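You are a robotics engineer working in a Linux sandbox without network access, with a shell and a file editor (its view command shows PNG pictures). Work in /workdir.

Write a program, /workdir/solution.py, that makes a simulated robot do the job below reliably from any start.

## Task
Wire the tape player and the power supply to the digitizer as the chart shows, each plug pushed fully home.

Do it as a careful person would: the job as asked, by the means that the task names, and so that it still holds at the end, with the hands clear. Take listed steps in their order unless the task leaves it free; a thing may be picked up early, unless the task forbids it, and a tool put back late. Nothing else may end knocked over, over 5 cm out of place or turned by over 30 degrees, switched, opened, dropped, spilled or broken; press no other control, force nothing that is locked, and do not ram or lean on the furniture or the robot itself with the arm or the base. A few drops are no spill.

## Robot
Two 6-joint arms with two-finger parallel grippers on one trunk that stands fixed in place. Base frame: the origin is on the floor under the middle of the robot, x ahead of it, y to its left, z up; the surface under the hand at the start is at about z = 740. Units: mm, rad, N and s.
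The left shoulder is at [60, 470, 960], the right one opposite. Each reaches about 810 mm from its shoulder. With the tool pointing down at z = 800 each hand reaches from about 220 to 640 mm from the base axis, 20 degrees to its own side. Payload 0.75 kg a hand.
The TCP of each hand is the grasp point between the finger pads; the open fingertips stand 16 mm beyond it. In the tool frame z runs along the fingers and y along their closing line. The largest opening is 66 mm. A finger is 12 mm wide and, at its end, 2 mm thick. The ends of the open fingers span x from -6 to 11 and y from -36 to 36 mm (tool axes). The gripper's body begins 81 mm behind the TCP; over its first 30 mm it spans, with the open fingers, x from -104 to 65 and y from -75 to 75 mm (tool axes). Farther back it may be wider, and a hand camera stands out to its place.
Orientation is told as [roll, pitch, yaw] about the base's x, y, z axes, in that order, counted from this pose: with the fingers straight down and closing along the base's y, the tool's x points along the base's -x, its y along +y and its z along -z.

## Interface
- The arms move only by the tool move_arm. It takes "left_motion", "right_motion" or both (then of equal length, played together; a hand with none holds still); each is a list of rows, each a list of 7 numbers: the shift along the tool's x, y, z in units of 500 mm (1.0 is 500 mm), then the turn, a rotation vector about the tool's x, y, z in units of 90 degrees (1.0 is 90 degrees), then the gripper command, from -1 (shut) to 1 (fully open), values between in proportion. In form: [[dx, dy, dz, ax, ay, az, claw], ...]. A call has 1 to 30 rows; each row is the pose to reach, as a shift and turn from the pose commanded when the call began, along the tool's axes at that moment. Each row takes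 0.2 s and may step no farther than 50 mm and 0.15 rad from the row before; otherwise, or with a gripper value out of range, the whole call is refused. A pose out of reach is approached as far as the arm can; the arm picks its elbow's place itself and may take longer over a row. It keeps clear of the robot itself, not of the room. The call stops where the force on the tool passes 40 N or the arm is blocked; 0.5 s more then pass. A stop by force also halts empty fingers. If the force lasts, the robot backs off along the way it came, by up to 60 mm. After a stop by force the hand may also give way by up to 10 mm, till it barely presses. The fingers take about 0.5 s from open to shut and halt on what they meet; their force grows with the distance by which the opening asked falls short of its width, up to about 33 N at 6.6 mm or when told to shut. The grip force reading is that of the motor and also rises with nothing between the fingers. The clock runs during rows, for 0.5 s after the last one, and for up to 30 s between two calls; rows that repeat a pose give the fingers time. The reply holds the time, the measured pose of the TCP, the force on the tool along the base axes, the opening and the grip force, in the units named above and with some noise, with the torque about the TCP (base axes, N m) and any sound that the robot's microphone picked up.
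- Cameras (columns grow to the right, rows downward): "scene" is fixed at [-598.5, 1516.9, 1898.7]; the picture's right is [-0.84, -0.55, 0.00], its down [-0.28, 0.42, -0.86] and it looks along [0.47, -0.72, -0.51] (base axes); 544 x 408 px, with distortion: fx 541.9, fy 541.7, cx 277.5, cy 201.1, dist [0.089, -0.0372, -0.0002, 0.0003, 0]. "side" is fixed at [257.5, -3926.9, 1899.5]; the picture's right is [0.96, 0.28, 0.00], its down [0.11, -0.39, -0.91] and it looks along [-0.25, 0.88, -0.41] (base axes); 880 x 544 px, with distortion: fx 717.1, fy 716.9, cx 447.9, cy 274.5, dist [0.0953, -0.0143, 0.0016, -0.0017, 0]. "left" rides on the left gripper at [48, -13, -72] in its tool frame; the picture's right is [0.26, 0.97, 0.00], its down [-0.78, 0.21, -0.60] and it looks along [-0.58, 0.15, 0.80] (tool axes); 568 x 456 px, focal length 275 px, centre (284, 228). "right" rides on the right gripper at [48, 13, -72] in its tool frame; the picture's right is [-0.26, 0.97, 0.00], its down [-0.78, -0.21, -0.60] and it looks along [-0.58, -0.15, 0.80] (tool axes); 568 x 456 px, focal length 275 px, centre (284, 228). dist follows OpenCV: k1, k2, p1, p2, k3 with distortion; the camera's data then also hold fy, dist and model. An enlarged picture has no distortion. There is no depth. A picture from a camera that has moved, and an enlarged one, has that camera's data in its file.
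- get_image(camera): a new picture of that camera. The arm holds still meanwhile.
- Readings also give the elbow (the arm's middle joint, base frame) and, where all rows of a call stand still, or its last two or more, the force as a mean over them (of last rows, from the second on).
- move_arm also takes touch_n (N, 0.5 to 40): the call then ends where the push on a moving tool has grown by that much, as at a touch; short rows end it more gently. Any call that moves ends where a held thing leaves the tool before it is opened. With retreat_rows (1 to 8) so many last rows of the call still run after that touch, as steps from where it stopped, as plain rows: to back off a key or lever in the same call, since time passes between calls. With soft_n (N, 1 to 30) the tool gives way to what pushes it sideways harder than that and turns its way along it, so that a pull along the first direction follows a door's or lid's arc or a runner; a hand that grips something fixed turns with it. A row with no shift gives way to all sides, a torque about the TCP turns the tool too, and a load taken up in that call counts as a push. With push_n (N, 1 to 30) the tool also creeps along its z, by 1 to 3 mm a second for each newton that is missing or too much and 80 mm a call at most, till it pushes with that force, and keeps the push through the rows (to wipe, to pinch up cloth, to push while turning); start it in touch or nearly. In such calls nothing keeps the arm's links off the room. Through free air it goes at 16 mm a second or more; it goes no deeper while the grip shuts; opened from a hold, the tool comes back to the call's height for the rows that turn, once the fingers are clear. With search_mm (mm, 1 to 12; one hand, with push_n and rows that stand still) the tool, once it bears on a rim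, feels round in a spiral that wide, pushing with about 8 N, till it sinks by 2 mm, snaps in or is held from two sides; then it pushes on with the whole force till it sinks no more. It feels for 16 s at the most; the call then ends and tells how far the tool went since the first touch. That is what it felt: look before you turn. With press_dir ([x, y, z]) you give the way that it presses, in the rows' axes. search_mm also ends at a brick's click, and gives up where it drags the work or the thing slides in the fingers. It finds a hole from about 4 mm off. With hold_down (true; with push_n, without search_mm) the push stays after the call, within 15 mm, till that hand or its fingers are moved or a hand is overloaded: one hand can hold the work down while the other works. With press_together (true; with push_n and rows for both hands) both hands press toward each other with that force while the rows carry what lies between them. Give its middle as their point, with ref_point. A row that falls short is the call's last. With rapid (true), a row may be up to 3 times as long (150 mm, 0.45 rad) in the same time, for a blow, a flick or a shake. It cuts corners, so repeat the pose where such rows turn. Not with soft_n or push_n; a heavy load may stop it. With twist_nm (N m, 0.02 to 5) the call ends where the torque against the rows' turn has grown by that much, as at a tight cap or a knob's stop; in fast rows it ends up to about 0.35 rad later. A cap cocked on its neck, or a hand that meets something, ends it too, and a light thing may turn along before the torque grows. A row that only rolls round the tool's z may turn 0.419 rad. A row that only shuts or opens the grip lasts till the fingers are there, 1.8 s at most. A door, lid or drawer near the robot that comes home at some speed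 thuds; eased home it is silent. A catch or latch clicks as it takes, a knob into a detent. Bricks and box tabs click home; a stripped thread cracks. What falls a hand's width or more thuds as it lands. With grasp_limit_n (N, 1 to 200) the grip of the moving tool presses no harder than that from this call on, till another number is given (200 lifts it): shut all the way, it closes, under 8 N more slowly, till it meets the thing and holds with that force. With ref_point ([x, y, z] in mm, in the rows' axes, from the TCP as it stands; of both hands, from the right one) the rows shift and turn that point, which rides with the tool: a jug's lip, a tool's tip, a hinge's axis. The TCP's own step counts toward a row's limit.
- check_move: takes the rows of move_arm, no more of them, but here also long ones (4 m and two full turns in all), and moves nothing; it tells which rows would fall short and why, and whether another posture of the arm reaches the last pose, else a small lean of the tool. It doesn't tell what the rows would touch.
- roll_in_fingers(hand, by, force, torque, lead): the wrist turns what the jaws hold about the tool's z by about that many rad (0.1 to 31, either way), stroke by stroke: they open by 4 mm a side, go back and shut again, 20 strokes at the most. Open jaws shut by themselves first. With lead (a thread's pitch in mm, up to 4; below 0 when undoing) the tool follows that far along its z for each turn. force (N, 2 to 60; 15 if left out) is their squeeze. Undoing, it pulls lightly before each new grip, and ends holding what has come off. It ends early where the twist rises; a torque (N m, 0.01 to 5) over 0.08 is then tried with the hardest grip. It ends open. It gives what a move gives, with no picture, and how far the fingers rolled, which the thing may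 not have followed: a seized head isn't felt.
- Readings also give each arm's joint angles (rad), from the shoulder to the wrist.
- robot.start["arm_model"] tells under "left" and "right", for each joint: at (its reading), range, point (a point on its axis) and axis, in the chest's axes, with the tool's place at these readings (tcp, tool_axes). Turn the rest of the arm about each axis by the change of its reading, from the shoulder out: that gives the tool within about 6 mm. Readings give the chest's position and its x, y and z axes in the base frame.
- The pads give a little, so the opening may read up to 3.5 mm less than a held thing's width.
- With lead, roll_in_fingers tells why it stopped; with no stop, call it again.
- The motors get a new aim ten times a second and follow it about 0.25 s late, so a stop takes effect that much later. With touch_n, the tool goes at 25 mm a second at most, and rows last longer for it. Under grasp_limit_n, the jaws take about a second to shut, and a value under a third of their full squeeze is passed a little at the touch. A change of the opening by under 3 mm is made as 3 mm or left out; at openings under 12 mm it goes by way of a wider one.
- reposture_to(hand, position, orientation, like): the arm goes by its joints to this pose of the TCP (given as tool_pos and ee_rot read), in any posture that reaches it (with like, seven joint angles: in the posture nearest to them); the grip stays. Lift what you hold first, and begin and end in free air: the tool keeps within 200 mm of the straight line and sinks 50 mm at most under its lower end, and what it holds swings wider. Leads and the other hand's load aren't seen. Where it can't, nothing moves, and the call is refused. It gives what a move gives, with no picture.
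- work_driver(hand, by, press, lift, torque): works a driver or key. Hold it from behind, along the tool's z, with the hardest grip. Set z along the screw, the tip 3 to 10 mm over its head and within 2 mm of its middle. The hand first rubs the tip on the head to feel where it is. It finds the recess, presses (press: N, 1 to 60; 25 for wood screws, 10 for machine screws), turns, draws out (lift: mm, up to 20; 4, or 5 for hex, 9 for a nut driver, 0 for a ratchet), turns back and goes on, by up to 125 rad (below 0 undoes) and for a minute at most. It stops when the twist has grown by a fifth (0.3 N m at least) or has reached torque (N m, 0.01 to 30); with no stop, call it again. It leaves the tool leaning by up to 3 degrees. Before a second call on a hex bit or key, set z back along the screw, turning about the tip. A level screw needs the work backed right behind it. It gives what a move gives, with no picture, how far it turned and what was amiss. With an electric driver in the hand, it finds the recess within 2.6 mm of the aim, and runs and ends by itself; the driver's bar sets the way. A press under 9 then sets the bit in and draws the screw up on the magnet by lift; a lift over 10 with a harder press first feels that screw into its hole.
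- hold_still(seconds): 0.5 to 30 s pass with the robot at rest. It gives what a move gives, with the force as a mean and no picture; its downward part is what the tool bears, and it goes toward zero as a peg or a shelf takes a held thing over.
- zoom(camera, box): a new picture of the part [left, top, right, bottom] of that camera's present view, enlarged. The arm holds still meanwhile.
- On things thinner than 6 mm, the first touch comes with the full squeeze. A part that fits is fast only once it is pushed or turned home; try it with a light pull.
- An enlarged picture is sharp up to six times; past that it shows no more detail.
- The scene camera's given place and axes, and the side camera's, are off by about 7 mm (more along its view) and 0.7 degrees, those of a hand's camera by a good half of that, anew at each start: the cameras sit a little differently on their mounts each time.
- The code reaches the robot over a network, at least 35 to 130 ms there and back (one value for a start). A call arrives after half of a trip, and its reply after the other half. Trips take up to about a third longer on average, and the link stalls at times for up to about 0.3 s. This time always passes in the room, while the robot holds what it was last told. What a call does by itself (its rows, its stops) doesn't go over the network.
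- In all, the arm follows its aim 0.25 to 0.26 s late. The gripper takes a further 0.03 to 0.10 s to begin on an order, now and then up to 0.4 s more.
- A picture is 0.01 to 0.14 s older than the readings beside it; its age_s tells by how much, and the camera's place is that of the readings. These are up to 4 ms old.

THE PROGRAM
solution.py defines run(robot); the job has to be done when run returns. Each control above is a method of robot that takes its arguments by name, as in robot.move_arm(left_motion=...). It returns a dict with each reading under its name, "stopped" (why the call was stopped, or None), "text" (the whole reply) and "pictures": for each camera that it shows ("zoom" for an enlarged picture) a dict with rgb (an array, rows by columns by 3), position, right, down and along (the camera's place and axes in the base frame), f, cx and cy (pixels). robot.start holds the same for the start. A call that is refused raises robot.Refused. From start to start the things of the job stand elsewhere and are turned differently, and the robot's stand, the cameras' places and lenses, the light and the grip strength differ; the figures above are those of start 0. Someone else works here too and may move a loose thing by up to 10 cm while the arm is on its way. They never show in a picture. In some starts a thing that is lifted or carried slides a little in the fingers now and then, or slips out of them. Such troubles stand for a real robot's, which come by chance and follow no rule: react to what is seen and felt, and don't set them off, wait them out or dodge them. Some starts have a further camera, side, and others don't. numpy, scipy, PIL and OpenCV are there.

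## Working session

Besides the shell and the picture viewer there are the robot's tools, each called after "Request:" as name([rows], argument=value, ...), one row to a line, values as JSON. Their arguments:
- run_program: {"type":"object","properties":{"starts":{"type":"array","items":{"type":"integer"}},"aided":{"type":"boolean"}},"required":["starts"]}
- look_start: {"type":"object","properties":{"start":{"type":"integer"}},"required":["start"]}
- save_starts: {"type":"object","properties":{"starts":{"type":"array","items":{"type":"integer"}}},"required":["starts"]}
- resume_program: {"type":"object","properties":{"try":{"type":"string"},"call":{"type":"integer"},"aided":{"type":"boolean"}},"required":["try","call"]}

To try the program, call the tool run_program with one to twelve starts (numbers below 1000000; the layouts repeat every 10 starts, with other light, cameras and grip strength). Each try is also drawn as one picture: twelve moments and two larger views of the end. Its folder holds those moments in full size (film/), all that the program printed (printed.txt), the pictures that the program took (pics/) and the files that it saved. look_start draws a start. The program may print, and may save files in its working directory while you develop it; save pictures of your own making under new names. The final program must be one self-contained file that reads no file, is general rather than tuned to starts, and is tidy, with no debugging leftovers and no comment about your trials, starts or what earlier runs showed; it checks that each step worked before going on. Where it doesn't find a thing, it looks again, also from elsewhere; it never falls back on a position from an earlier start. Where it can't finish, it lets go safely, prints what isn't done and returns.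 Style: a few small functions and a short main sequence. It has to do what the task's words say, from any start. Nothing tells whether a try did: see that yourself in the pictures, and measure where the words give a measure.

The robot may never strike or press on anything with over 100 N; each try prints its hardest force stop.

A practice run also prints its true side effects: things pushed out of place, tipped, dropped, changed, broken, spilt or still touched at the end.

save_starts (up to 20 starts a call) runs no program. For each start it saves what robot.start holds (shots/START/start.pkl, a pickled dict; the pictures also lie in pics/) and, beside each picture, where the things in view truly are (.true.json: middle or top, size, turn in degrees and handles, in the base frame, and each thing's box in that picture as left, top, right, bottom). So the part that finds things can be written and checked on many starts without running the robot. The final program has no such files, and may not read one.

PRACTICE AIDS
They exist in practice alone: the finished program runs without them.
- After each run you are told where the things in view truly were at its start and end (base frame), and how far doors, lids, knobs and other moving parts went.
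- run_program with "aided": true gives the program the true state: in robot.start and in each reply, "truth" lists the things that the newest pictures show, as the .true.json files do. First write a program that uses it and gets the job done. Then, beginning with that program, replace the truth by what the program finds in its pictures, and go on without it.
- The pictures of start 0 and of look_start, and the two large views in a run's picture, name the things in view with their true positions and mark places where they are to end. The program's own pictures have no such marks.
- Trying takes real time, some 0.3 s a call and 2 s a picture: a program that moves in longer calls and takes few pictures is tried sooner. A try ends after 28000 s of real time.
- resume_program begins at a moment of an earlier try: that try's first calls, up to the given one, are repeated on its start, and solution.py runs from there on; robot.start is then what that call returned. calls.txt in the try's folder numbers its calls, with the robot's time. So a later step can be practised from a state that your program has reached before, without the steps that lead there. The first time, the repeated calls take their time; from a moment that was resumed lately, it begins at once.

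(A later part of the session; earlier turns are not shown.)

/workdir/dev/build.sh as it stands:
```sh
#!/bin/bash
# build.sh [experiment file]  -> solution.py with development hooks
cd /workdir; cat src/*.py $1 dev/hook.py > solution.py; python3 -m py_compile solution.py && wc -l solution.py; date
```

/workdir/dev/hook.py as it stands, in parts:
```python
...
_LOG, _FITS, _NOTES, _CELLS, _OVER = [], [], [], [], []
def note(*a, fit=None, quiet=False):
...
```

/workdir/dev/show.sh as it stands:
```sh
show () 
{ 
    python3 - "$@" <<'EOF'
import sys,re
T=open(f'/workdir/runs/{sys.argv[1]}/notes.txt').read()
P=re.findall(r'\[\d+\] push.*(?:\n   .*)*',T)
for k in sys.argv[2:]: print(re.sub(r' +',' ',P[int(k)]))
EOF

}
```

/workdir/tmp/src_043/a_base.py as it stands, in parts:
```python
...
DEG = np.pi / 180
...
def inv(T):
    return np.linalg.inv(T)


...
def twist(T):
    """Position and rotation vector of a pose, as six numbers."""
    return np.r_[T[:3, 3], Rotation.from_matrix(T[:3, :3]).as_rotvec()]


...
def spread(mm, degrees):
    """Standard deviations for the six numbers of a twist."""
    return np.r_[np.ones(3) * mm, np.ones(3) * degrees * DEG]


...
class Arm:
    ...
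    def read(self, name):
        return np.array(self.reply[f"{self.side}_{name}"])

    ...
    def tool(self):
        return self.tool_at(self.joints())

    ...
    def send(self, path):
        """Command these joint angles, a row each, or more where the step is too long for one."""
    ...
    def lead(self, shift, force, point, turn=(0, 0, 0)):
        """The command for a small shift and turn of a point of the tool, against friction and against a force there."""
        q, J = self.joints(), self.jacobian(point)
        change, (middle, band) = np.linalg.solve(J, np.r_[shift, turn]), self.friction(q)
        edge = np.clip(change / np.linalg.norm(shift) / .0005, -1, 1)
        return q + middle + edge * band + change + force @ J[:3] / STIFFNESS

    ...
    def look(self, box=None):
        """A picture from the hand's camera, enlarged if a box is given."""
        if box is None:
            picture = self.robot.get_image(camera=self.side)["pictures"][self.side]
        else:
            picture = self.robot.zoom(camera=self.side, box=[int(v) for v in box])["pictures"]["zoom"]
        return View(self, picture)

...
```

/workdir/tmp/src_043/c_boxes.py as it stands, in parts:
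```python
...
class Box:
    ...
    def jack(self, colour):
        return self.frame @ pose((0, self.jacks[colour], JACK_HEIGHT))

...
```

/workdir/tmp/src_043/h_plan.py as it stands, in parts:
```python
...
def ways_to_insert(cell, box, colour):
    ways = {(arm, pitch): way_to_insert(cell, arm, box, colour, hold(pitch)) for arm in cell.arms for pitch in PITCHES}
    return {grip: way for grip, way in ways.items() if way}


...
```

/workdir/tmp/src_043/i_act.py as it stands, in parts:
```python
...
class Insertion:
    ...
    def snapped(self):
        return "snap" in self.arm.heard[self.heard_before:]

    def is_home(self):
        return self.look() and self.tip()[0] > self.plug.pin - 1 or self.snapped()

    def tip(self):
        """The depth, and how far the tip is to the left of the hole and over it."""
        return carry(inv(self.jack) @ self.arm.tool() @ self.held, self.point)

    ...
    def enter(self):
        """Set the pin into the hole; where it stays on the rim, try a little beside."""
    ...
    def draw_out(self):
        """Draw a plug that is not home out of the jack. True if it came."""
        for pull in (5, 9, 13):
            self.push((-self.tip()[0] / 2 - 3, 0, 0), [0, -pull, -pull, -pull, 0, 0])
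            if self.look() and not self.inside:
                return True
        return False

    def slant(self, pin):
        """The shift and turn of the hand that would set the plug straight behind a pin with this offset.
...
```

```bash
cd /workdir && for d in $(grep -l "TAP" runs/*/notes.txt); do echo $d; grep "TAP\|BACK\|stopped\|reentry" $d | tr -s ' ' | cut -c1-190 | head -24; done | head -90
```

```text
runs/039_start18/notes.txt
[154] TAP (7, 60, 8) True False back 0.01 from [ 8.6 -0.1 -0.1] [-0.1 -0.1] hand [16.2 -0.3 -0.5] seen True [15. 0. -0.3] box [ 9.4 -0.2 -1.8]
[174] TAP (7, 35, 8) False False back -2.69 from [ 7.8 -0.2 -0.1] [ 0.9 -1.7] hand [16.8 2.7 -0.7] seen True [ 9.2 0.1 -0.2] box [15.4 2.2 -3.3]
[191] TAP (7, 20, 8) False False back 0.12 from [ 7.8 -0.4 -0.5] [-0.1 -0.1] hand [6.6 0.9 0.1] seen True [10.3 -0. -0.1] box [ 4. 1.1 -1.5]
[202] TAP (0, 35, 4) False False back 0.13 from [ 4.9 -0.2 -0.2] [0.4 0.2] hand [11.6 1.3 0.6] seen True [ 9.1 0. -0. ] box [ 7.3 1.5 -1.7]
[216] TAP (0, 20, 4) False False back 1.32 from [ 3.3 -0.2 0.2] [ 0.7 -0.8] hand [5.5 0.6 0. ] seen True [ 8.3 -0.1 0. ] box [ 0.2 0.1 -0. ]
[226] TAP (0, 55, 4) False False back -0.0 from [ 3.1 -0.1 -0.1] [-0.5 -0.4] hand [12.8 0.4 5.4] seen True [10. -0.1 -0.6] box [ 6. 1.2 -0.9]
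[245] TAP (7, 60, 8) False False back -4.38 from [ 8.9 -0.2 -0.2] [ 0.9 -1.1] hand [17.6 2.1 -0.1] seen True [10. -0. -0.1] box [16.5 1.7 -2. ]
[266] TAP (7, 35, 8) True False back 2.55 from [ 8.9 -0.1 -0.3] [-0.1 -1. ] hand [11. 1.9 2.1] seen True [14.6 -0.1 -0.4] box [ 5.3 2.3 -1.1]
[308] TAP (7, 20, 8) False False back 12.35 from [ 7.7 -0.3 -0.7] [ 0. -0.3] hand [5. 1.3 1.6] seen True [10.2 -0.1 -0.3] box [ 2.4 1.8 -0.9]
[342] TAP (0, 35, 4) False False back 0.27 from [ 5. -0.4 -0.2] [ 1.5 -0.3] hand [ 7.2 2.2 -0.2] seen True [ 9.3 -0.5 -0.6] box [ 2.9 1.5 -0.3]
[361] TAP (0, 20, 4) False False back -0.93 from [ 8.1 -0.3 -0.2] [0.1 0. ] hand [2.9 0.9 2.2] seen True [ 9.6 -0.2 -0.3] box [ 1.4 1. -0.2]
[375] TAP (0, 55, 4) False False back 1.37 from [ 3.7 -0.4 -0.6] [-0.2 -0.9] hand [18.1 2.7 9.8] seen True [ 9.6 -0.3 -1.2] box [12.4 2.9 -1.7]
runs/039_start28/notes.txt
[172] TAP (0, 55, 4) True False back -0.22 from [4.8 0.3 0.2] [-0.2 -1.2] hand [13.9 -0.5 -0.8] seen True [14.4 0.7 -0.3] box [ 4.4 -0.4 -0.9]
[195] TAP (0, 20, 4) False False back -1.49 from [3.8 0.2 0.3] [0.1 0.2] hand [ 5.9 0.1 -0.1] seen True [9.1 0.6 0.4] box [ 0.3 -0.2 -0. ]
[210] TAP (7, 60, 8) False False back -0.05 from [ 9.2 0.7 -0. ] [ 0.4 -0.5] hand [19.8 0.8 -0.4] seen True [9.4 0.1 0. ] box [19.1 1.2 -3.6]
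[228] TAP (7, 20, 8) False False back -0.6 from [ 8.2 0.1 -0.1] [ 0.4 -0. ] hand [5.6 1.1 0.3] seen True [10.8 0.6 -0.3] box [ 2.9 1. -0.8]
[242] TAP (0, 35, 4) False False back 0.01 from [3.7 0.7 0.2] [0.1 0.1] hand [11.8 1.5 0.1] seen True [9.5 0.6 0. ] box [ 5.5 2. -1.5]
[266] TAP (7, 35, 8) True False back 0.18 from [ 9.1 0.4 -0.3] [-0. -0.2] hand [10.7 0.8 0.6] seen True [14.2 0.8 -0.1] box [ 5.2 1. -1.4]
[280] TAP (0, 55, 4) False False back -4.25 from [ 3.2 0.1 -0.2] [0.5 0.5] hand [11.3 -0.2 1.2] seen True [ 9.8 0.4 -0. ] box [ 4.5 -0.6 -0.5]
[292] TAP (0, 20, 4) False False back -0.01 from [ 3.1 0.5 -0.1] [-0.1 0.2] hand [6.3 0.4 0.2] seen True [ 8.5 0.7 -0.1] box [0.3 0.1 0. ]
[310] TAP (7, 60, 8) False False back 0.04 from [ 8.9 0.2 -0.1] [ 0.6 -0.9] hand [15.2 2. -0.7] seen True [ 9.6 0.5 -0.2] box [14.4 2. -2.2]
[350] TAP (7, 20, 8) False False back 3.31 from [ 8.5 0.3 -0.3] [ 0.8 -0.4] hand [5.6 2.3 0.2] seen True [10. 0.5 -0.2] box [ 4. 2.1 -0.9]
[365] TAP (0, 35, 4) False False back -0.5 from [ 3.9 0.5 -0.1] [0.1 0.1] hand [9.5 0.7 5. ] seen True [10.2 0.6 -0.5] box [ 3.3 0.9 -0.5]
[387] TAP (7, 35, 8) False False back -2.93 from [ 9.5 0.9 -0.1] [ 0.7 -0.3] hand [11.2 3.9 -0.2] seen True [10. 0.7 -0.2] box [10.7 4.2 -2. ]
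runs/039_start30/notes.txt
[146] TAP (0, 20, 4) True False back 0.35 from [ 4.1 -0.1 -0.3] [-0.1 0. ] hand [ 7.5 -0.4 -1.8] seen True [11. -0. -1.1] box [ 0.4 -0.3 0.1]
[160] TAP (0, 55, 4) True False back 0.47 from [ 3.9 -0. -0.2] [0.8 0.9] hand [17.2 -2.3 -4.2] seen True [7.7 0.7 0.9] box [10.7 -2.4 0.6]
[182] TAP (7, 20, 8) True False back -15.67 from [ 5.1 -0.3 -0.8] [ 0.2 -0.4] hand [10. -1.3 -0.8] seen True [10. 0. -0.4] box [ 5. -1.6 1.1]
[202] !! move_arm stopped in row 3 (right hand): the force on the tool passed its limit at 40 N (the readings are from after the stop); the commanded pose is now the measured one
[202] stopped stopped in row 3 (right hand): the force on the tool passed its limit at 40 N (the readings are from after the stop); the commanded pose is now the measured one
runs/039_start31/notes.txt
[150] TAP (0, 35, 4) True False back -0.0 from [3.5 0.1 0.3] [1.4 2.8] hand [13.4 -0.6 -1.8] seen True [10.8 0.2 -0. ] box [ 5.8 -1.1 0.6]
[170] TAP (7, 60, 8) False False back -1.74 from [ 5.6 -0.3 -1. ] [ 0.1 -0.6] hand [10.6 -4.7 -5.8] seen False [16.2 -5.2 -6.7] box [ 0. 0. -0.]
runs/039_start32/notes.txt
[186] TAP (0, 35, 4) False False back 0.21 from [ 3.6 -0.4 0.1] [-0.2 0.1] hand [8. 0.5 0.8] seen True [ 9.9 -0.5 -0.2] box [ 1.7 1. -0.6]
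[196] TAP (0, 55, 4) False False back 0.05 from [ 3. -0.3 0.3] [0. 0.5] hand [12. -0.8 3. ] seen True [ 9.4 -0.2 -0.3] box [ 4.9 -0.1 -0.8]
[217] TAP (7, 20, 8) False False back -2.41 from [ 7.7 -0.1 0.8] [-0.6 0.1] hand [ 4.4 -0.2 0. ] seen True [ 9.2 -0.2 0.1] box [ 2.9 0.9 -0.7]
[234] TAP (7, 35, 8) False False back -0.18 from [ 8.4 -0.3 0.2] [ 0.1 -0.7] hand [ 9.8 1.4 -0.6] seen True [ 9.2 -0.1 0.1] box [ 8.3 1.9 -1.9]
[248] TAP (0, 20, 4) False False back 0.24 from [ 6.9 -0.1 0.4] [0.3 1.2] hand [2.6 0.4 0.7] seen True [ 8.9 -0.3 0.2] box [ 0.9 0.8 -0.1]
[264] TAP (7, 60, 8) False False back 0.19 from [ 8.2 -0.2 0.3] [-0.1 0.3] hand [19.9 -1.4 7.8] seen True [10.1 0.1 -0.2] box [15.8 -1.5 -2.1]
[280] TAP (0, 35, 4) False False back -3.41 from [ 4.2 -0.2 0.3] [-0.1 0.6] hand [ 8. -0.1 1.6] seen True [ 9.2 -0.1 -0. ] box [ 3. 0.7 -0.6]
[299] TAP (0, 55, 4) False False back 0.0 from [ 7.4 -0.2 0.1] [-0.2 -0.6] hand [19.7 2.6 11.3] seen True [11.9 0.8 1.5] box [14.8 2.5 -2.7]
[342] TAP (7, 20, 8) False False back -7.56 from [ 8.7 0. -0. ] [ 0.5 -2.7] hand [10.7 2.7 -0. ] seen True [ 8.8 0.2 -0.1] box [10.5 2.7 -2.3]
[362] TAP (7, 35, 8) False False back 0.7 from [ 8.6 -0.3 -0.1] [0.2 1. ] hand [12.8 0.5 8.7] seen True [10. 0.1 -0.6] box [10.6 0.6 -1.7]
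[376] TAP (0, 20, 4) False False back -4.11 from [ 3.4 -0.1 0.1] [-0.6 -0. ] hand [ 5.8 -0.2 1.7] seen True [8.7 0. 0. ] box [ 0.8 0.3 -0.1]
[399] TAP (7, 60, 8) False False back 0.43 from [ 8.8 0.5 -8.5] [ -0.6 -19.6] hand [ 6.2 0.5 -1. ] seen True [11.6 0.2 -6.2] box [ 4. 1.1 -1. ]
runs/039_start33/notes.txt
[177] TAP (7, 35, 8) False False back 0.39 from [ 5.1 0.3 -0.1] [-0.5 -1.9] hand [13.7 -3.9 -0.1] seen True [ 7.5 -0.3 -0.1] box [10.9 -4.4 2.8]
[185] no reentry
runs/039_start34/notes.txt
[156] TAP (0, 20, 4) True False back 0.51 from [ 3.4 0.3 -0.5] [-0.4 -0. ] hand [10.1 -0.2 -0.9] seen True [13.9 0.3 -0.1] box [-0.4 -0. -0.1]
[180] TAP (7, 35, 8) True False back 0.57 from [ 8.2 0.1 -0.2] [-0.2 -0.4] hand [ 9.4 2. -2.1] seen True [12.1 0.4 -0. ] box [ 4.9 1.5 -0.9]
[197] TAP (0, 35, 4) True False back -8.48 from [ 3.4 0.3 -0.1] [ 0.2 -0.1] hand [11.7 1.1 -1.4] seen True [ 9.3 0.2 -0.2] box [ 5.8 1.1 -0.9]
[220] TAP (7, 20, 8) False False back 0.17 from [ 8.5 0.2 -0.1] [-0.1 0.5] hand [ 9.5 2.7 -0.7] seen True [ 8.3 0.4 -0.1] box [ 9.8 2.7 -2.3]
[233] TAP (0, 55, 4) True False back -0.26 from [ 5.2 0.3 -0.1] [ 0. -0.3] hand [17.4 2.4 -0.8] seen True [13.5 0. -0.5] box [ 8.7 2.3 -2.1]
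[241] no reentry
runs/039_start38/notes.txt
[149] TAP (0, 35, 4) False False back -0.1 from [ 3.8 -0.1 -0.2] [0.4 0.9] hand [7.2 0.6 0.9] seen True [10.6 -0.2 -0.1] box [ 0.4 0.3 -0.1]
[167] TAP (7, 20, 8) False False back 0.06 from [ 8.2 -0. 0.1] [-0.7 -0.6] hand [11. 1.9 0.1] seen True [9.5 0.1 0.2] box [ 9.7 2.5 -2.4]
[184] TAP (0, 20, 4) False False back -0.44 from [ 3.7 0.1 -0.1] [0.8 0.4] hand [5.6 0.7 0.1] seen True [ 9. -0.2 -0.1] box [0.3 0. 0.2]
[202] TAP (7, 35, 8) False False back 2.21 from [ 8.1 -0.1 0. ] [-0.5 -1.1] hand [13. 0.1 0.3] seen True [10. 0. -0.2] box [11. 0.8 -2.3]
[214] TAP (0, 55, 4) False False back -1.53 from [ 3.8 0. -0. ] [0.1 0.5] hand [15.7 -0.1 5.9] seen True [11.3 0.1 1.3] box [ 8.8 -0.1 -1.3]
[238] TAP (7, 60, 8) False False back -3.72 from [8.9 0.3 1.1] [-0.3 -0.2] hand [15.8 -2.2 4.2] seen True [ 9.6 -0.2 -0.9] box [14.3 -1.6 -1.3]
[250] TAP (0, 35, 4) False False back -4.32 from [ 3.7 -0.1 -0.3] [0.1 0.1] hand [10.7 1.3 2.3] seen True [ 9.5 -0.4 -0.3] box [ 4.8 1.8 -1. ]
[271] TAP (7, 20, 8) False False back 1.77 from [ 8.5 -0.5 -0.1] [-0.6 -0.9] hand [ 6.5 2. -0. ] seen True [10.1 -0.3 -0.1] box [ 4.7 2.8 -1.4]
[280] TAP (0, 20, 4) False False back 0.04 from [ 4.2 -0.4 -0.4] [-0.3 0. ] hand [6.7 0.2 0.2] seen True [ 9.5 -0.5 -0.1] box [ 1. 0.7 -0.1]
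[296] TAP (7, 35, 8) False False back 0.11 from [ 9.1 -0.6 -0.2] [-0.5 -0.4] hand [9.9 1.5 4. ] seen True [10.6 -0.4 -0.2] box [ 7.9 2.6 -1.3]
[307] TAP (0, 55, 4) False False back -3.89 from [ 4.3 -0.2 -0.2] [0.1 0.2] hand [16.6 3. 8.9] seen True [11. -0.5 -0.9] box [ 9.6 3.1 -1.6]
[327] TAP (7, 60, 8) False False back -4.3 from [ 9.4 -0.6 -0.2] [-0.3 -0.1] hand [16.4 -1.1 9.7] seen True [11.2 -0.6 -1. ] box [14.4 -0.7 -0.7]
runs/039_start39/notes.txt
[140] TAP (0, 35, 4) False False back 0.08 from [ 3.3 -0.1 -0.3] [ 1. -0.3] hand [13.5 -1. -4.4] seen True [6.3 0. 0.5] box [ 9.3 -1.8 1.8]
[166] TAP (7, 60, 8) False False back -4.29 from [ 4.6 0.1 -0.2] [ 0. -0.4] hand [ 9.4 -8.4 -12.6] seen False [ 13.8 -8.8 -13.2] box [ 0. 0. -0.]
runs/039_start48/notes.txt
[143] TAP (0, 55, 4) True False back 0.2 from [ 4.8 -0.1 -0.9] [0.1 1.1] hand [14.4 0.3 1.5] seen True [11.3 -0.4 -1.5] box [6.2 0.4 1.3]
[156] TAP (0, 20, 4) False False back -3.48 from [ 3.2 -0.2 -0.5] [0.1 1.3] hand [5.9 0.1 0. ] seen True [ 8.4 -0.1 -1.2] box [ 0.8 -0. 0.2]
[172] TAP (7, 35, 8) False False back 0.39 from [ 5.6 -0.2 -1.1] [ 0.1 -0.2] hand [14. -0.5 -0.1] seen True [ 9.5 -0.4 -1.1] box [ 9.9 -0.7 2.1]
[187] TAP (7, 60, 8) False False back -0.55 from [ 3.8 -0.1 -0.1] [-0. -0.1] hand [10.4 3.3 1.1] seen False [14.4 3.4 1.2] box [-0. 0. 0.]
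runs/039_start58/notes.txt
[152] TAP (0, 55, 4) True False back 0.19 from [ 4.9 -0. -0.4] [-0.5 -0.2] hand [15.4 0. -1.2] seen True [10.2 -0.1 -1. ] box [9.1 0.7 1.7]
[166] TAP (0, 20, 4) False False back -0.57 from [ 4.9 -0.1 -0.2] [-0.2 0.9] hand [ 6.6 -1. -0.3] seen True [ 7.8 0. -1. ] box [ 3.4 -1.3 1. ]
[182] TAP (7, 35, 8) False False back 1.88 from [ 4.1 -0. -0. ] [-1. -0.8] hand [13.6 -1.4 -0.6] seen True [ 9. -0.3 -0.9] box [ 9.4 -0.8 2.1]
[196] TAP (7, 20, 8) True False back -2.54 from [ 5.4 -0.2 -0.5] [-0.2 0.5] hand [10.3 -1.7 -0.2] seen True [11.8 -0.3 -1.1] box [ 4. -1.7 1.1]
[213] TAP (7, 60, 8) True False back -0.87 from [ 5.7 -0.2 -0.9] [ 0.2 -0.9] hand [17.1 -3.2 -0.4] seen True [11.2 -0.6 -1.2] box [11.8 -3.6 2.6]
[224] TAP (0, 35, 4) False False back -3.12 from [ 3.2 -0.2 -0.4] [-0.9 -0.7] hand [ 8.3 -1.7 -1. ] seen True [ 3.9 -0.3 -0.8] box [ 7.3 -1.4 1.5]
[239] TAP (0, 55, 4) False False back 0.25 from [ 4.1 -1.1 0.6] [ 0.1 -0.1] hand [ 8.1 -1. -1.7] seen False [12.2 -2.2 -0.9] box [0. 0. 0.]
runs/039_start8/notes.txt
[163] TAP (7, 35, 8) False False back 0.33 from [ 9.1 -0.2 -0.2] [ 1.3 -1.6] hand [21.4 0.4 0. ] seen True [ 8.4 -0.1 0.2] box [22. -0.7 -2.8]
[190] TAP (7, 20, 8) False False back 0.06 from [ 7.9 -0.1 0.3] [ 0.2 -0.9] hand [14.3 1.2 0.8] seen True [ 8.8 -0.1 0.1] box [13.5 0.9 -2.3]
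```

```bash
cd /workdir && for d in $(grep -l "BACK" runs/*/notes.txt); do echo $d; grep "TAP\|BACK\|stopped\|reentry\|heard" $d | tr -s ' ' | sed 's/from .* hand/hand/' | cut -c1-130 | grep -A3 "TAP . True" | head -24; done | head -90
```

```text
runs/041_start18/notes.txt
runs/041_start28/notes.txt
[148] TAP 0 True False hand [ 9.7 1.2 -0.4] seen True [14.1 0.7 -0.1] box [ 3.9 1. -0.8]
[150] BACK [-20.3 4.4] seen True [11.7 -0.1 0. ] box [-9.9 -0.1 -0.3 2.3]
[152] BACK [-20.1 7.2] seen True [11.7 0.1 -0.1] box [-11.7 -0.2 0.3 2.1]
[160] no reentry
runs/041_start38/notes.txt
[172] TAP 4 True False hand [16.9 -0.5 1.4] seen True [13.3 -0. 0. ] box [ 7.6 -0.2 -0.3]
[174] BACK [-19.9 -2.4] seen True [12.3 -0. -0. ] box [-11.5 -4.5 -1.1 2.9]
[176] BACK [-20.1 0.2] seen True [11.3 -0.1 0. ] box [-10.5 -2.2 0.1 2.7]
[181] heard pop
--
[255] TAP 2 True False hand [22.6 -1.3 0.3] seen True [14.9 -0.4 -0.3] box [10.6 -1.4 -0. ]
[257] BACK [-20.2 1.1] seen True [13.6 -0.3 -0.1] box [-10.4 -2.9 -0.4 2.5]
[259] BACK [-20.2 2.9] seen True [13.1 -0.4 -0.1] box [-10.7 -1.6 0.1 2.5]
[267] no reentry
runs/041_start58/notes.txt
runs/041_start68/notes.txt
[119] TAP 0 True False hand [ 7.3 0.3 -0.6] seen True [14. -0.1 -0.1] box [ 0.4 0.2 -0. ]
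[122] heard pop
[140] TAP 3 False False hand [18.3 -1.7 2.5] seen True [ 3.6 1.7 -0.4] box [17.9 -3.9 -0.1]
[142] BACK [-16.9 3.6] seen True [-18.3 6. -1.4] box [ 1.8 -0.2 -1. -1.1]
--
[252] TAP 2 True False hand [15.3 0.5 0.6] seen True [13.6 0.1 0.1] box [ 8.7 0.6 -1.3]
[254] BACK [-20.3 1.5] seen True [11.6 -0. 0.1] box [-10.7 -2.7 -0.8 2.7]
[255] heard pop
[256] BACK [-20.2 3.3] seen True [ 6.8 1.5 -0.5] box [-19. 4.7 4. 2.1]
runs/041_start8/notes.txt
runs/041_start88/notes.txt
```

```bash
cd /workdir && source dev/show.sh; show 043_start108 0 1 3 5 | cut -c1-150
```

```text
[131] push 10.0 1.0 9.71 False 
 F4.0 [0. 0.] d4.2 e[-0.1 0.2] R6 SEEN [4.3 0. 0.2] ang [-0.1 -0.9] box [-0.4 -0.1 -0.1] 
 F4.0 [ 0. -0.2] d4.4 e[-0. -0.7] R5 
 F6.0 [ 0. -0.6] d6.9 e[ 0.1 -0.5] R4 SEEN [ 7.5 -0.2 -0.1] ang [-0.1 -0.5] box [-0.9 -0.1 -0. ] 
 F6.0 [ 0. -0.6] d8.9 e[0. 0.] R8 SEEN [ 7.7 -0.1 0. ] ang [-0.1 -0.6] box [-0. -0.2 -0. ] 
 F6.0 [ 0. -0.7] d7.9 e[-0.1 -0.3] R8 
 F8.0 [ 0. -0.7] d8.2 e[-0.1 -0.4] R9 
 F9.0 [ 0. -0.8] d8.7 e[-0.2 -0.3] R11 SEEN [ 8.6 -0.1 0. ] ang [-0. -0.4] box [ 0.2 -0. -0. ] 
 F9.0 [ 0. -0.8] d8.8 e[ 0.1 -0.2] R11 
 F10.0 [ 0. -0.8] d9.2 e[ 0. -0.2] R13 
 F11.0 [ 0. -0.8] d9.3 e[-0. -0.2] R13 SEEN [ 9.4 -0.1 0. ] ang [-0. 0.1] box [ 0.3 -0.1 0. ] 
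 F11.0 [ 0. -0.8] d13.0 e[-1.4 -0.5] R7 SEEN [ 8. -0.6 -0. ] ang [ 1.9 -0.1] box [ 5.3 2.3 -1.4] 
 F10.0 [ 0.7 -3.3] d13.2 e[-2.1 -0.1] R9 SEEN [ 9.7 -0.1 -0. ] ang [ 1.2 -0.9] box [ 8.6 4.2 -2.3]
[159] push 11.0 1.0 9.33 False 
 F4.0 [0. 0.] d3.7 e[ 0. -0.] R6 
 F4.0 [0. 0.] d4.2 e[-0.1 0.2] R5 SEEN [4.3 0.3 0.5] ang [ 0. -0.6] box [-0.4 -0.2 -0.2] 
 F4.0 [ 0. -0.] d4.4 e[ 0.1 -0.5] R5 
 F6.0 [ 0. -0.2] d4.6 e[-0.1 -0.5] R6 
 F8.0 [ 0. -0.4] d8.0 e[-0. -0.3] R8 SEEN [ 7.7 -0.1 0.2] ang [-0.4 -0.4] box [-0.1 -0. -0.1] 
 F8.0 [ 0. -0.4] d8.6 e[-0.2 -0. ] R10 SEEN [ 8.3 -0.1 0.2] ang [-0.1 -0.2] box [ 0.2 0.1 -0.1] 
 F8.0 [ 0. -0.4] d11.6 e[-0.7 -0.4] R8 SEEN [ 8.7 -0.1 0.2] ang [ 1.1 -0.5] box [ 3.1 1.1 -0.9] 
 F7.0 [ 0.3 -2.9] d11.0 e[-0.8 -0.7] R9 SEEN [ 9. -0.1 0. ] ang [ 0.7 -0.6] box [ 5.3 1.9 -1.4] 
 F6.0 [ 0.4 -5.4] d9.0 e[ 0.1 -0.1] R8 
 F8.0 [ 0.4 -5.4] d9.2 e[-0.3 0.2] R10 
 F9.0 [ 0.3 -5.4] d9.3 e[-0.3 0.4] R11 
 F10.0 [ 0.3 -5.4] d9.3 e[-0.2 0.3] R12 
 F11.0 [ 0.3 -5.4] d11.9 e[-0.7 0.1] R13 SEEN [ 9.3 -0.1 0.2] ang [ 0.6 -0.5] box [ 7.6 2.7 -2.3]
[209] push 10.67 1.0 9.5 False 
 F4.0 [0. 0.] d8.5 e[0.1 0.2] R8 
 F6.0 [0. 0.] d8.8 e[0.1 0.1] R8 
 F8.0 [0. 0.] d12.1 e[-0.8 -0.8] R7 SEEN [ 9.2 -0.1 0.1] ang [ 1.5 -0.2] box [ 3.3 1.3 -0.9] 
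 F7.0 [ 0.5 -2.5] d9.5 e[-0. 0.1] R9 
 F7.7 [ 0.5 -2.5] d9.5 e[-0.1 0.2] R9 
 F9.7 [ 0.5 -2.5] d9.5 e[-0.3 0.3] R11 
 F10.7 [ 0.5 -2.5] d17.9 e[-1.4 -0.2] R6 SEEN [9.5 0.1 0.2] ang [ 1.8 -0.5] box [11.6 2.7 -2.8]
[267] push 13.0 1.0 13.81 True 
 F4.0 [ 0. -0.2] d4.5 e[ 0.2 -0.5] R4 
 F6.0 [ 0. -0.5] d4.9 e[ 0.1 -0.5] R5 
 F8.0 [ 0. -0.6] d8.4 e[-0.4 -0.3] R5 SEEN [ 7.7 -0. 0.1] ang [-0.1 -0.6] box [0.8 0.6 0.1] 
 F8.0 [ 0. -0.7] d8.3 e[ 0. -0.1] R12 
 F8.0 [ 0. -0.7] d8.2 e[ 0.2 -0.1] R12 
 F9.0 [ 0. -0.7] d10.6 e[-0.9 -0.4] R8 SEEN [ 8.6 -0.1 0.1] ang [ 0.9 -0.5] box [ 2.8 1.9 -0.4] 
 F8.0 [ 0.2 -3.2] d8.8 e[0. 0.1] R6 
 F9.0 [ 0.2 -3.2] d8.9 e[-0.1 0.1] R9 
 F10.0 [ 0.2 -3.2] d9.0 e[-0.2 0.1] R9 
 F11.0 [ 0.2 -3.2] d9.2 e[-0.1 0.2] R14 
 F12.0 [ 0.2 -3.2] d9.9 e[-0.1 0. ] R17 SEEN [ 9.5 -0.1 0. ] ang [ 0.4 -0.3] box [ 3.1 2.1 -0.6] 
 F11.0 [ 0.2 -5.7] d10.4 e[-0.2 -0.3] R11 SEEN [ 9.8 -0. 0.1] ang [ 0.6 -0.1] box [ 3.8 2.5 -0.8] 
 F10.0 [ 0.2 -5.7] d9.8 e[ 0.4 -0.1] R9 
 F11.0 [ 0.3 -5.7] d9.7 e[ 0.2 -0.1] R11 
 F12.0 [ 0.3 -5.7] d9.8 e[ 0.2 -0.1] R13 
 F13.0 [ 0.3 -5.7] d13.8 e[0. 0.2] R11
```

```bash
cd /workdir && cat > tmp/e30.py <<'EOF'

_LIMIT = 640
def colours_due(cell):
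    return {"yellow": {k: w for k, w in ways_to_insert(cell, cell.digitizer, "yellow").items() if k[0].side == "right"}}

VARIANTS = [(5, 0, 0, 0), (9, 0, 0, 0), (9, 2, 0, 0), (5, 0, -3, 0), (6, 0, 0, 4), (13, 2, 0, 0)]

def trial(self, lean0, nose, lateral, wiggle):
    start, seen, trace = self.jack, self.tip(), []
    push, lean, side, best, k = 4., 0., np.zeros(2), 0, 0
    tool0 = inv(self.jack) @ self.arm.tool()
    for _ in range(40):
        depth, (aside, turn) = self.tip()[0], self.slant(seen[1:])
        if lean:
            aside[1] = -.3
            aside[0] = -.3 if lateral else aside[0]
            pitched = Rotation.from_matrix((inv(self.jack) @ self.arm.tool())[:3, :3] @ tool0[:3, :3].T).as_rotvec()
            turn = turn + (0, np.clip(nose * DEG - pitched[1], -.02, .02) * bool(nose), 0)
        else:
            tool0 = inv(self.jack) @ self.arm.tool()
        side = np.clip(side + aside - np.clip(aside, -.3, .3), (-3, -4), (3, 1.5))
        force = (push, side[0] + lateral * bool(lean), side[1] - lean)
        if wiggle and lean and push >= 9:
            self.arm.send([self.lead((.8, *aside), force, turn + (w * wiggle * DEG, 0, 0)) for w in (.5, 1, 0, -1, -1, 0, 1, 1, 0, -1, -1, 0)])
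        else:
            self.arm.send([self.lead((.8, *aside), force, turn)])
        trace.append("\n   F%.1f %s d%.1f e%s" % (push, np.array(force[1:]), self.tip()[0], self.slant(seen[1:])[0]))
        trace[-1] += " R%s" % (self.arm.read("force") @ -self.jack[:3, :3])
        if self.snapped():
            break
        if abs(self.tip()[0] - seen[0]) > .7:
            if not self.look():
                break
            seen, slid = self.tip(), (inv(start) @ self.jack)[0, 3]
            best = max(best, seen[0])
            trace[-1] += " SEEN %s ang %s box %s" % (seen, np.degrees((inv(self.jack) @ self.arm.tool() @ self.held)[1:3, 0]), (twist(inv(start) @ self.jack) / spread(1, 1))[[0, 1, 5]])
            if seen[0] > self.plug.pin - .3 or slid > 4:
                break
        elif self.tip()[0] < depth + .4 and lean in (0, lean0):
            push += 2 if push < 8 else 1
        if seen[0] > 7.2 or push > 8:
            lean = min(lean + 4.5, lean0)
        if push > 22 or np.linalg.norm(self.arm.read("force")) > 33:
            break
    self.push((1, 0, 0), [push / 2, 3])
    home = self.is_home()
    note("TRIAL", (lean0, nose, lateral, wiggle), home, push, best, (inv(start) @ self.jack)[0, 3], *trace)
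    return home

def jerk_out(self):
    for pull in (16, 22, 26):
        self.arm.send([self.lead((-2, 0, 0), (f, 0, l)) for f, l in ((0, -2), (-3, -4), (-pull, -4), (-pull, -2), (-4, 0), (0, 0))])
        if self.look() and self.tip()[0] < 9:
            return True
    return False

def push_home(cell, ins, may_swap):
    order = np.random.default_rng(int(cell.robot.start["left_tool_pos"][1] * 10)).permutation(len(VARIANTS))
    for k in list(order) * 3:
        ins.heard_before = len(ins.arm.heard)
        if trial(ins, *VARIANTS[k]) and not jerk_out(ins):
            note("not out"); break
        if not ((not ins.inside or ins.draw_out()) and ins.enter()):
            note("no reentry"); break
    _OVER.append(1)
    return True
EOF
dev/build.sh tmp/e30.py
```

```text
2024 solution.py
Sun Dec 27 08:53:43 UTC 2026
```

Request:
run_program(starts=[108,18,28,48,55,45], aided=true)

```text
start 108: the program ran to its end; ended at 400 s after 341 calls; force stops 0; side effects: vt yellow lead b is still touched; picture: runs/044_start108/film.png
truly, at the start (base frame, mm): yellow lead middle [447.0, -150.0, 743.0]; yellow plug middle [570.0, 25.0, 746.0], turned -35.0 degrees; yellow plug middle [323.0, -325.0, 746.0], turned 144.0 degrees; white lead middle [449.0, 35.0, 744.0]; white plug middle [588.0, 235.0, 746.0], turned -36.0 degrees; white plug middle [300.0, -156.0, 746.0], turned 136.0 degrees; red lead middle [409.0, -26.0, 743.0]; red plug middle [588.0, 179.0, 746.0], turned 157.0 degrees; red plug middle [205.0, -219.0, 746.0], turned -40.0 degrees; black lead middle [384.0, -175.0, 743.0]; black plug middle [508.0, -29.0, 746.0], turned 137.0 degrees; black plug middle [260.0, -321.0, 746.0], turned 129.0 degrees; digitizer middle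 [492.0, -325.0, 777.0], turned -141.0 degrees; power supply middle [349.0, -464.0, 777.0], turned -134.0 degrees; wiring chart middle [573.0, -569.0, 882.0], turned -134.0 degrees
truly, at the end (base frame, mm): yellow lead middle [465.0, -109.0, 755.0]; yellow plug middle [569.0, 27.0, 747.0], turned -51.0 degrees; yellow plug middle [536.0, -244.0, 783.0], turned -173.0 degrees; white lead middle [449.0, 36.0, 744.0]; white plug middle [588.0, 235.0, 746.0], turned -36.0 degrees; white plug middle [300.0, -157.0, 746.0], turned 139.0 degrees; red lead middle [409.0, -26.0, 743.0]; red plug middle [588.0, 179.0, 746.0], turned 157.0 degrees; red plug middle [205.0, -219.0, 746.0], turned -40.0 degrees; black lead middle [380.0, -171.0, 745.0]; black plug middle [500.0, -21.0, 747.0], turned -41.0 degrees; black plug middle [253.0, -315.0, 747.0], turned 139.0 degrees; digitizer middle [514.0, -365.0, 777.0], turned -152.0 degrees; tape player middle [771.0, -120.0, 785.0], turned -139.0 degrees; power supply middle [348.0, -465.0, 777.0], turned -135.0 degrees; wiring chart middle [573.0, -569.0, 882.0], turned -134.0 degrees
cut short

start 18: the program ran to its end; ended at 367 s after 308 calls; force stops 0; side effects: vt yellow lead b is still touched; picture: runs/044_start18/film.png
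truly, at the start (base frame, mm): yellow lead middle [447.0, -150.0, 743.0]; yellow plug middle [570.0, 25.0, 746.0], turned -35.0 degrees; yellow plug middle [323.0, -325.0, 746.0], turned 144.0 degrees; white lead middle [449.0, 35.0, 744.0]; white plug middle [588.0, 235.0, 746.0], turned -36.0 degrees; white plug middle [300.0, -156.0, 746.0], turned 136.0 degrees; red lead middle [409.0, -26.0, 743.0]; red plug middle [588.0, 179.0, 746.0], turned 157.0 degrees; red plug middle [205.0, -219.0, 746.0], turned -40.0 degrees; black lead middle [384.0, -175.0, 743.0]; black plug middle [508.0, -29.0, 746.0], turned 137.0 degrees; black plug middle [260.0, -321.0, 746.0], turned 129.0 degrees; digitizer middle [492.0, -325.0, 777.0], turned -141.0 degrees; power supply middle [349.0, -464.0, 777.0], turned -134.0 degrees; wiring chart middle [573.0, -569.0, 882.0], turned -134.0 degrees
truly, at the end (base frame, mm): yellow lead middle [443.0, -97.0, 755.0]; yellow plug middle [565.0, 11.0, 747.0], turned -50.0 degrees; yellow plug middle [509.0, -213.0, 783.0], turned 174.0 degrees; white lead middle [448.0, 36.0, 744.0]; white plug middle [589.0, 235.0, 747.0], turned -30.0 degrees; white plug middle [301.0, -157.0, 747.0], turned 138.0 degrees; red lead middle [409.0, -26.0, 743.0]; red plug middle [588.0, 179.0, 746.0], turned 157.0 degrees; red plug middle [205.0, -219.0, 746.0], turned -39.0 degrees; black lead middle [380.0, -171.0, 745.0]; black plug middle [502.0, -22.0, 747.0], turned -41.0 degrees; black plug middle [255.0, -317.0, 747.0], turned 141.0 degrees; digitizer middle [501.0, -341.0, 777.0], turned -148.0 degrees; tape player middle [771.0, -120.0, 785.0], turned -139.0 degrees; power supply middle [349.0, -464.0, 777.0], turned -134.0 degrees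; wiring chart middle [573.0, -569.0, 882.0], turned -134.0 degrees
cut short

start 28: the program ran to its end; ended at 481 s after 418 calls; force stops 0; side effects: vt yellow lead b is still touched; picture: runs/044_start28/film.png
truly, at the start (base frame, mm): yellow lead middle [447.0, -150.0, 743.0]; yellow plug middle [570.0, 25.0, 746.0], turned -35.0 degrees; yellow plug middle [323.0, -325.0, 746.0], turned 144.0 degrees; white lead middle [449.0, 35.0, 744.0]; white plug middle [588.0, 235.0, 746.0], turned -36.0 degrees; white plug middle [300.0, -156.0, 746.0], turned 136.0 degrees; red lead middle [409.0, -26.0, 743.0]; red plug middle [588.0, 179.0, 746.0], turned 157.0 degrees; red plug middle [205.0, -219.0, 746.0], turned -40.0 degrees; black lead middle [384.0, -175.0, 743.0]; black plug middle [508.0, -29.0, 746.0], turned 137.0 degrees; black plug middle [260.0, -321.0, 746.0], turned 129.0 degrees; digitizer middle [492.0, -325.0, 777.0], turned -141.0 degrees; power supply middle [349.0, -464.0, 777.0], turned -134.0 degrees
truly, at the end (base frame, mm): yellow lead middle [464.0, -97.0, 756.0]; yellow plug middle [573.0, 32.0, 748.0], turned -65.0 degrees; yellow plug middle [533.0, -238.0, 784.0], turned -169.0 degrees; white lead middle [448.0, 36.0, 744.0]; white plug middle [589.0, 235.0, 747.0], turned -16.0 degrees; white plug middle [301.0, -157.0, 747.0], turned -5.0 degrees; red lead middle [409.0, -26.0, 743.0]; red plug middle [588.0, 179.0, 746.0], turned 157.0 degrees; red plug middle [205.0, -219.0, 746.0], turned -40.0 degrees; black lead middle [374.0, -165.0, 745.0]; black plug middle [494.0, -15.0, 747.0], turned -41.0 degrees; black plug middle [247.0, -309.0, 747.0], turned 139.0 degrees; digitizer middle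 [510.0, -359.0, 777.0], turned -152.0 degrees; tape player middle [771.0, -120.0, 785.0], turned -139.0 degrees; power supply middle [348.0, -465.0, 777.0], turned -136.0 degrees; wiring chart middle [573.0, -569.0, 882.0], turned -134.0 degrees
cut short

start 48: the program ran to its end; ended at 263 s after 203 calls; force stops 0; side effects: vt yellow lead b is still touched; picture: runs/044_start48/film.png
truly, at the start (base frame, mm): yellow lead middle [447.0, -150.0, 743.0]; yellow plug middle [570.0, 25.0, 746.0], turned -35.0 degrees; yellow plug middle [323.0, -325.0, 746.0], turned 144.0 degrees; white lead middle [449.0, 35.0, 744.0]; white plug middle [588.0, 236.0, 746.0], turned -36.0 degrees; white plug middle [300.0, -156.0, 746.0], turned 136.0 degrees; red lead middle [409.0, -26.0, 743.0]; red plug middle [588.0, 180.0, 746.0], turned 157.0 degrees; red plug middle [206.0, -219.0, 746.0], turned -40.0 degrees; black lead middle [384.0, -175.0, 743.0]; black plug middle [508.0, -29.0, 746.0], turned 137.0 degrees; black plug middle [260.0, -321.0, 746.0], turned 129.0 degrees; digitizer middle [492.0, -324.0, 777.0], turned -141.0 degrees; power supply middle [349.0, -464.0, 777.0], turned -134.0 degrees
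truly, at the end (base frame, mm): yellow lead middle [432.0, -93.0, 756.0]; yellow plug middle [563.0, 10.0, 747.0], turned -45.0 degrees; yellow plug middle [487.0, -196.0, 784.0], turned -140.0 degrees; white lead middle [448.0, 37.0, 744.0]; white plug middle [589.0, 235.0, 747.0], turned -32.0 degrees; white plug middle [301.0, -157.0, 747.0], turned 143.0 degrees; red lead middle [409.0, -26.0, 743.0]; red plug middle [588.0, 180.0, 746.0], turned 158.0 degrees; red plug middle [206.0, -219.0, 746.0], turned -41.0 degrees; black lead middle [380.0, -172.0, 743.0]; black plug middle [507.0, -28.0, 747.0], turned -41.0 degrees; black plug middle [259.0, -321.0, 747.0], turned 142.0 degrees; digitizer middle [493.0, -326.0, 777.0], turned -142.0 degrees; tape player middle [771.0, -120.0, 785.0], turned -139.0 degrees; power supply middle [349.0, -464.0, 777.0], turned -134.0 degrees; wiring chart middle [573.0, -569.0, 882.0], turned -134.0 degrees
cut short

start 55: the program ran to its end; ended at 376 s after 238 calls; force stops 0; side effects: vt yellow lead b is still touched; picture: runs/044_start55/film.png
truly, at the start (base frame, mm): yellow lead middle [547.0, 111.0, 743.0]; yellow plug middle [720.0, 237.0, 746.0], turned -50.0 degrees; yellow plug middle [363.0, 1.0, 746.0], turned 117.0 degrees; white lead middle [470.0, 170.0, 743.0]; white plug middle [638.0, 347.0, 746.0], turned -30.0 degrees; white plug middle [302.0, -7.0, 746.0], turned 134.0 degrees; red lead middle [446.0, 97.0, 743.0]; red plug middle [649.0, 295.0, 746.0], turned -42.0 degrees; red plug middle [242.0, -101.0, 746.0], turned -42.0 degrees; black lead middle [431.0, -19.0, 743.0]; black plug middle [595.0, 81.0, 746.0], turned -56.0 degrees; black plug middle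 [270.0, -123.0, 746.0], turned 127.0 degrees; digitizer middle [502.0, -199.0, 777.0], turned -138.0 degrees; power supply middle [382.0, -387.0, 777.0], turned -151.0 degrees
truly, at the end (base frame, mm): yellow lead middle [520.0, 86.0, 751.0]; yellow plug middle [677.0, 212.0, 747.0], turned -62.0 degrees; yellow plug middle [499.0, -80.0, 784.0], turned -147.0 degrees; white lead middle [470.0, 170.0, 743.0]; white plug middle [638.0, 347.0, 746.0], turned -30.0 degrees; white plug middle [302.0, -7.0, 746.0], turned 134.0 degrees; red lead middle [446.0, 97.0, 743.0]; red plug middle [649.0, 295.0, 746.0], turned -42.0 degrees; red plug middle [242.0, -101.0, 746.0], turned -42.0 degrees; black lead middle [431.0, -19.0, 743.0]; black plug middle [595.0, 79.0, 746.0], turned 116.0 degrees; black plug middle [270.0, -124.0, 747.0], turned 119.0 degrees; digitizer middle [505.0, -204.0, 777.0], turned -140.0 degrees; tape player middle [741.0, 35.0, 785.0], turned -135.0 degrees; power supply middle [382.0, -387.0, 777.0], turned -151.0 degrees; wiring chart middle [651.0, -392.0, 882.0], turned -134.0 degrees
cut short

start 45: the program ran to its end; ended at 481 s after 338 calls; force stops 0; side effects: vt yellow lead b is still touched; picture: runs/044_start45/film.png
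truly, at the start (base frame, mm): yellow lead middle [547.0, 111.0, 743.0]; yellow plug middle [719.0, 237.0, 746.0], turned -50.0 degrees; yellow plug middle [363.0, 1.0, 746.0], turned 117.0 degrees; white lead middle [470.0, 170.0, 743.0]; white plug middle [638.0, 347.0, 746.0], turned -30.0 degrees; white plug middle [302.0, -7.0, 746.0], turned 134.0 degrees; red lead middle [446.0, 97.0, 743.0]; red plug middle [649.0, 296.0, 746.0], turned -42.0 degrees; red plug middle [242.0, -101.0, 746.0], turned -42.0 degrees; black lead middle [431.0, -18.0, 743.0]; black plug middle [595.0, 81.0, 746.0], turned -56.0 degrees; black plug middle [270.0, -123.0, 746.0], turned 127.0 degrees; digitizer middle [502.0, -199.0, 777.0], turned -138.0 degrees; power supply middle [382.0, -386.0, 777.0], turned -151.0 degrees
truly, at the end (base frame, mm): yellow lead middle [530.0, 77.0, 751.0]; yellow plug middle [677.0, 210.0, 747.0], turned -64.0 degrees; yellow plug middle [522.0, -99.0, 783.0], turned -157.0 degrees; white lead middle [470.0, 170.0, 743.0]; white plug middle [638.0, 347.0, 746.0], turned -30.0 degrees; white plug middle [302.0, -7.0, 746.0], turned 134.0 degrees; red lead middle [446.0, 97.0, 743.0]; red plug middle [649.0, 296.0, 746.0], turned -42.0 degrees; red plug middle [242.0, -101.0, 746.0], turned -42.0 degrees; black lead middle [432.0, -18.0, 743.0]; black plug middle [597.0, 81.0, 747.0], turned 112.0 degrees; black plug middle [271.0, -123.0, 747.0], turned 90.0 degrees; digitizer middle [514.0, -222.0, 777.0], turned -147.0 degrees; tape player middle [741.0, 35.0, 785.0], turned -135.0 degrees; power supply middle [382.0, -386.0, 777.0], turned -151.0 degrees; wiring chart middle [651.0, -392.0, 882.0], turned -134.0 degrees
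cut short
```

```bash
cd /workdir; grep -h "TRIAL\|not out\|no reentry" runs/044_*/notes.txt | sed 's/\[[0-9]*\] TRIAL //' | tr -s ' ' | sort | cut -c1-70; grep -H "not out\|no reentry\|pop" runs/044_*/notes.txt | cut -c1-80
```

```text
(13, 2, 0, 0) False 17.0 8.53 9.9 
(13, 2, 0, 0) False 18.0 9.12 10.28 
(13, 2, 0, 0) False 19.0 9.77 0.25 
(13, 2, 0, 0) False 23.0 10.3 2.48 
(13, 2, 0, 0) False 23.0 8.34 1.12 
(5, 0, -3, 0) False 14.0 8.54 6.8 
(5, 0, -3, 0) False 14.0 8.66 6.14 
(5, 0, -3, 0) False 14.0 8.85 8.31 
(5, 0, -3, 0) False 17.0 8.13 14.31 
(5, 0, 0, 0) False 14.0 8.59 5.4 
(5, 0, 0, 0) False 14.0 8.61 6.72 
(5, 0, 0, 0) False 14.0 9.05 4.94 
(6, 0, 0, 4) False 10.0 7.62 4.04 
(6, 0, 0, 4) False 9.0 8.89 8.47 
(6, 0, 0, 4) False 9.0 9.05 5.37 
(6, 0, 0, 4) False 9.0 9.8 5.88 
(9, 0, 0, 0) False 15.0 9.42 8.69 
(9, 0, 0, 0) False 16.0 8.29 13.37 
(9, 0, 0, 0) False 17.0 8.55 8.8 
(9, 0, 0, 0) False 21.0 8.26 4.35 
(9, 0, 0, 0) False 21.0 9.21 8.38 
(9, 2, 0, 0) False 16.0 7.89 0.22 
(9, 2, 0, 0) False 16.0 8.45 4.48 
(9, 2, 0, 0) False 16.0 8.58 6.75 
(9, 2, 0, 0) False 16.0 8.69 7.6 
(9, 2, 0, 0) False 17.0 8.83 6.49 
(9, 2, 0, 0) False 21.0 8.66 21.42 
(9, 2, 0, 0) False 23.0 8.19 1.11 
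[203] no reentry
[238] no reentry
[308] no reentry
[338] no reentry
[341] no reentry
[418] no reentry
runs/044_start108/notes.txt:[341] no reentry
runs/044_start18/notes.txt:[308] no reentry
runs/044_start28/notes.txt:[418] no reentry
runs/044_start45/notes.txt:[338] no reentry
runs/044_start48/notes.txt:[203] no reentry
runs/044_start55/notes.txt:[238] no reentry
```

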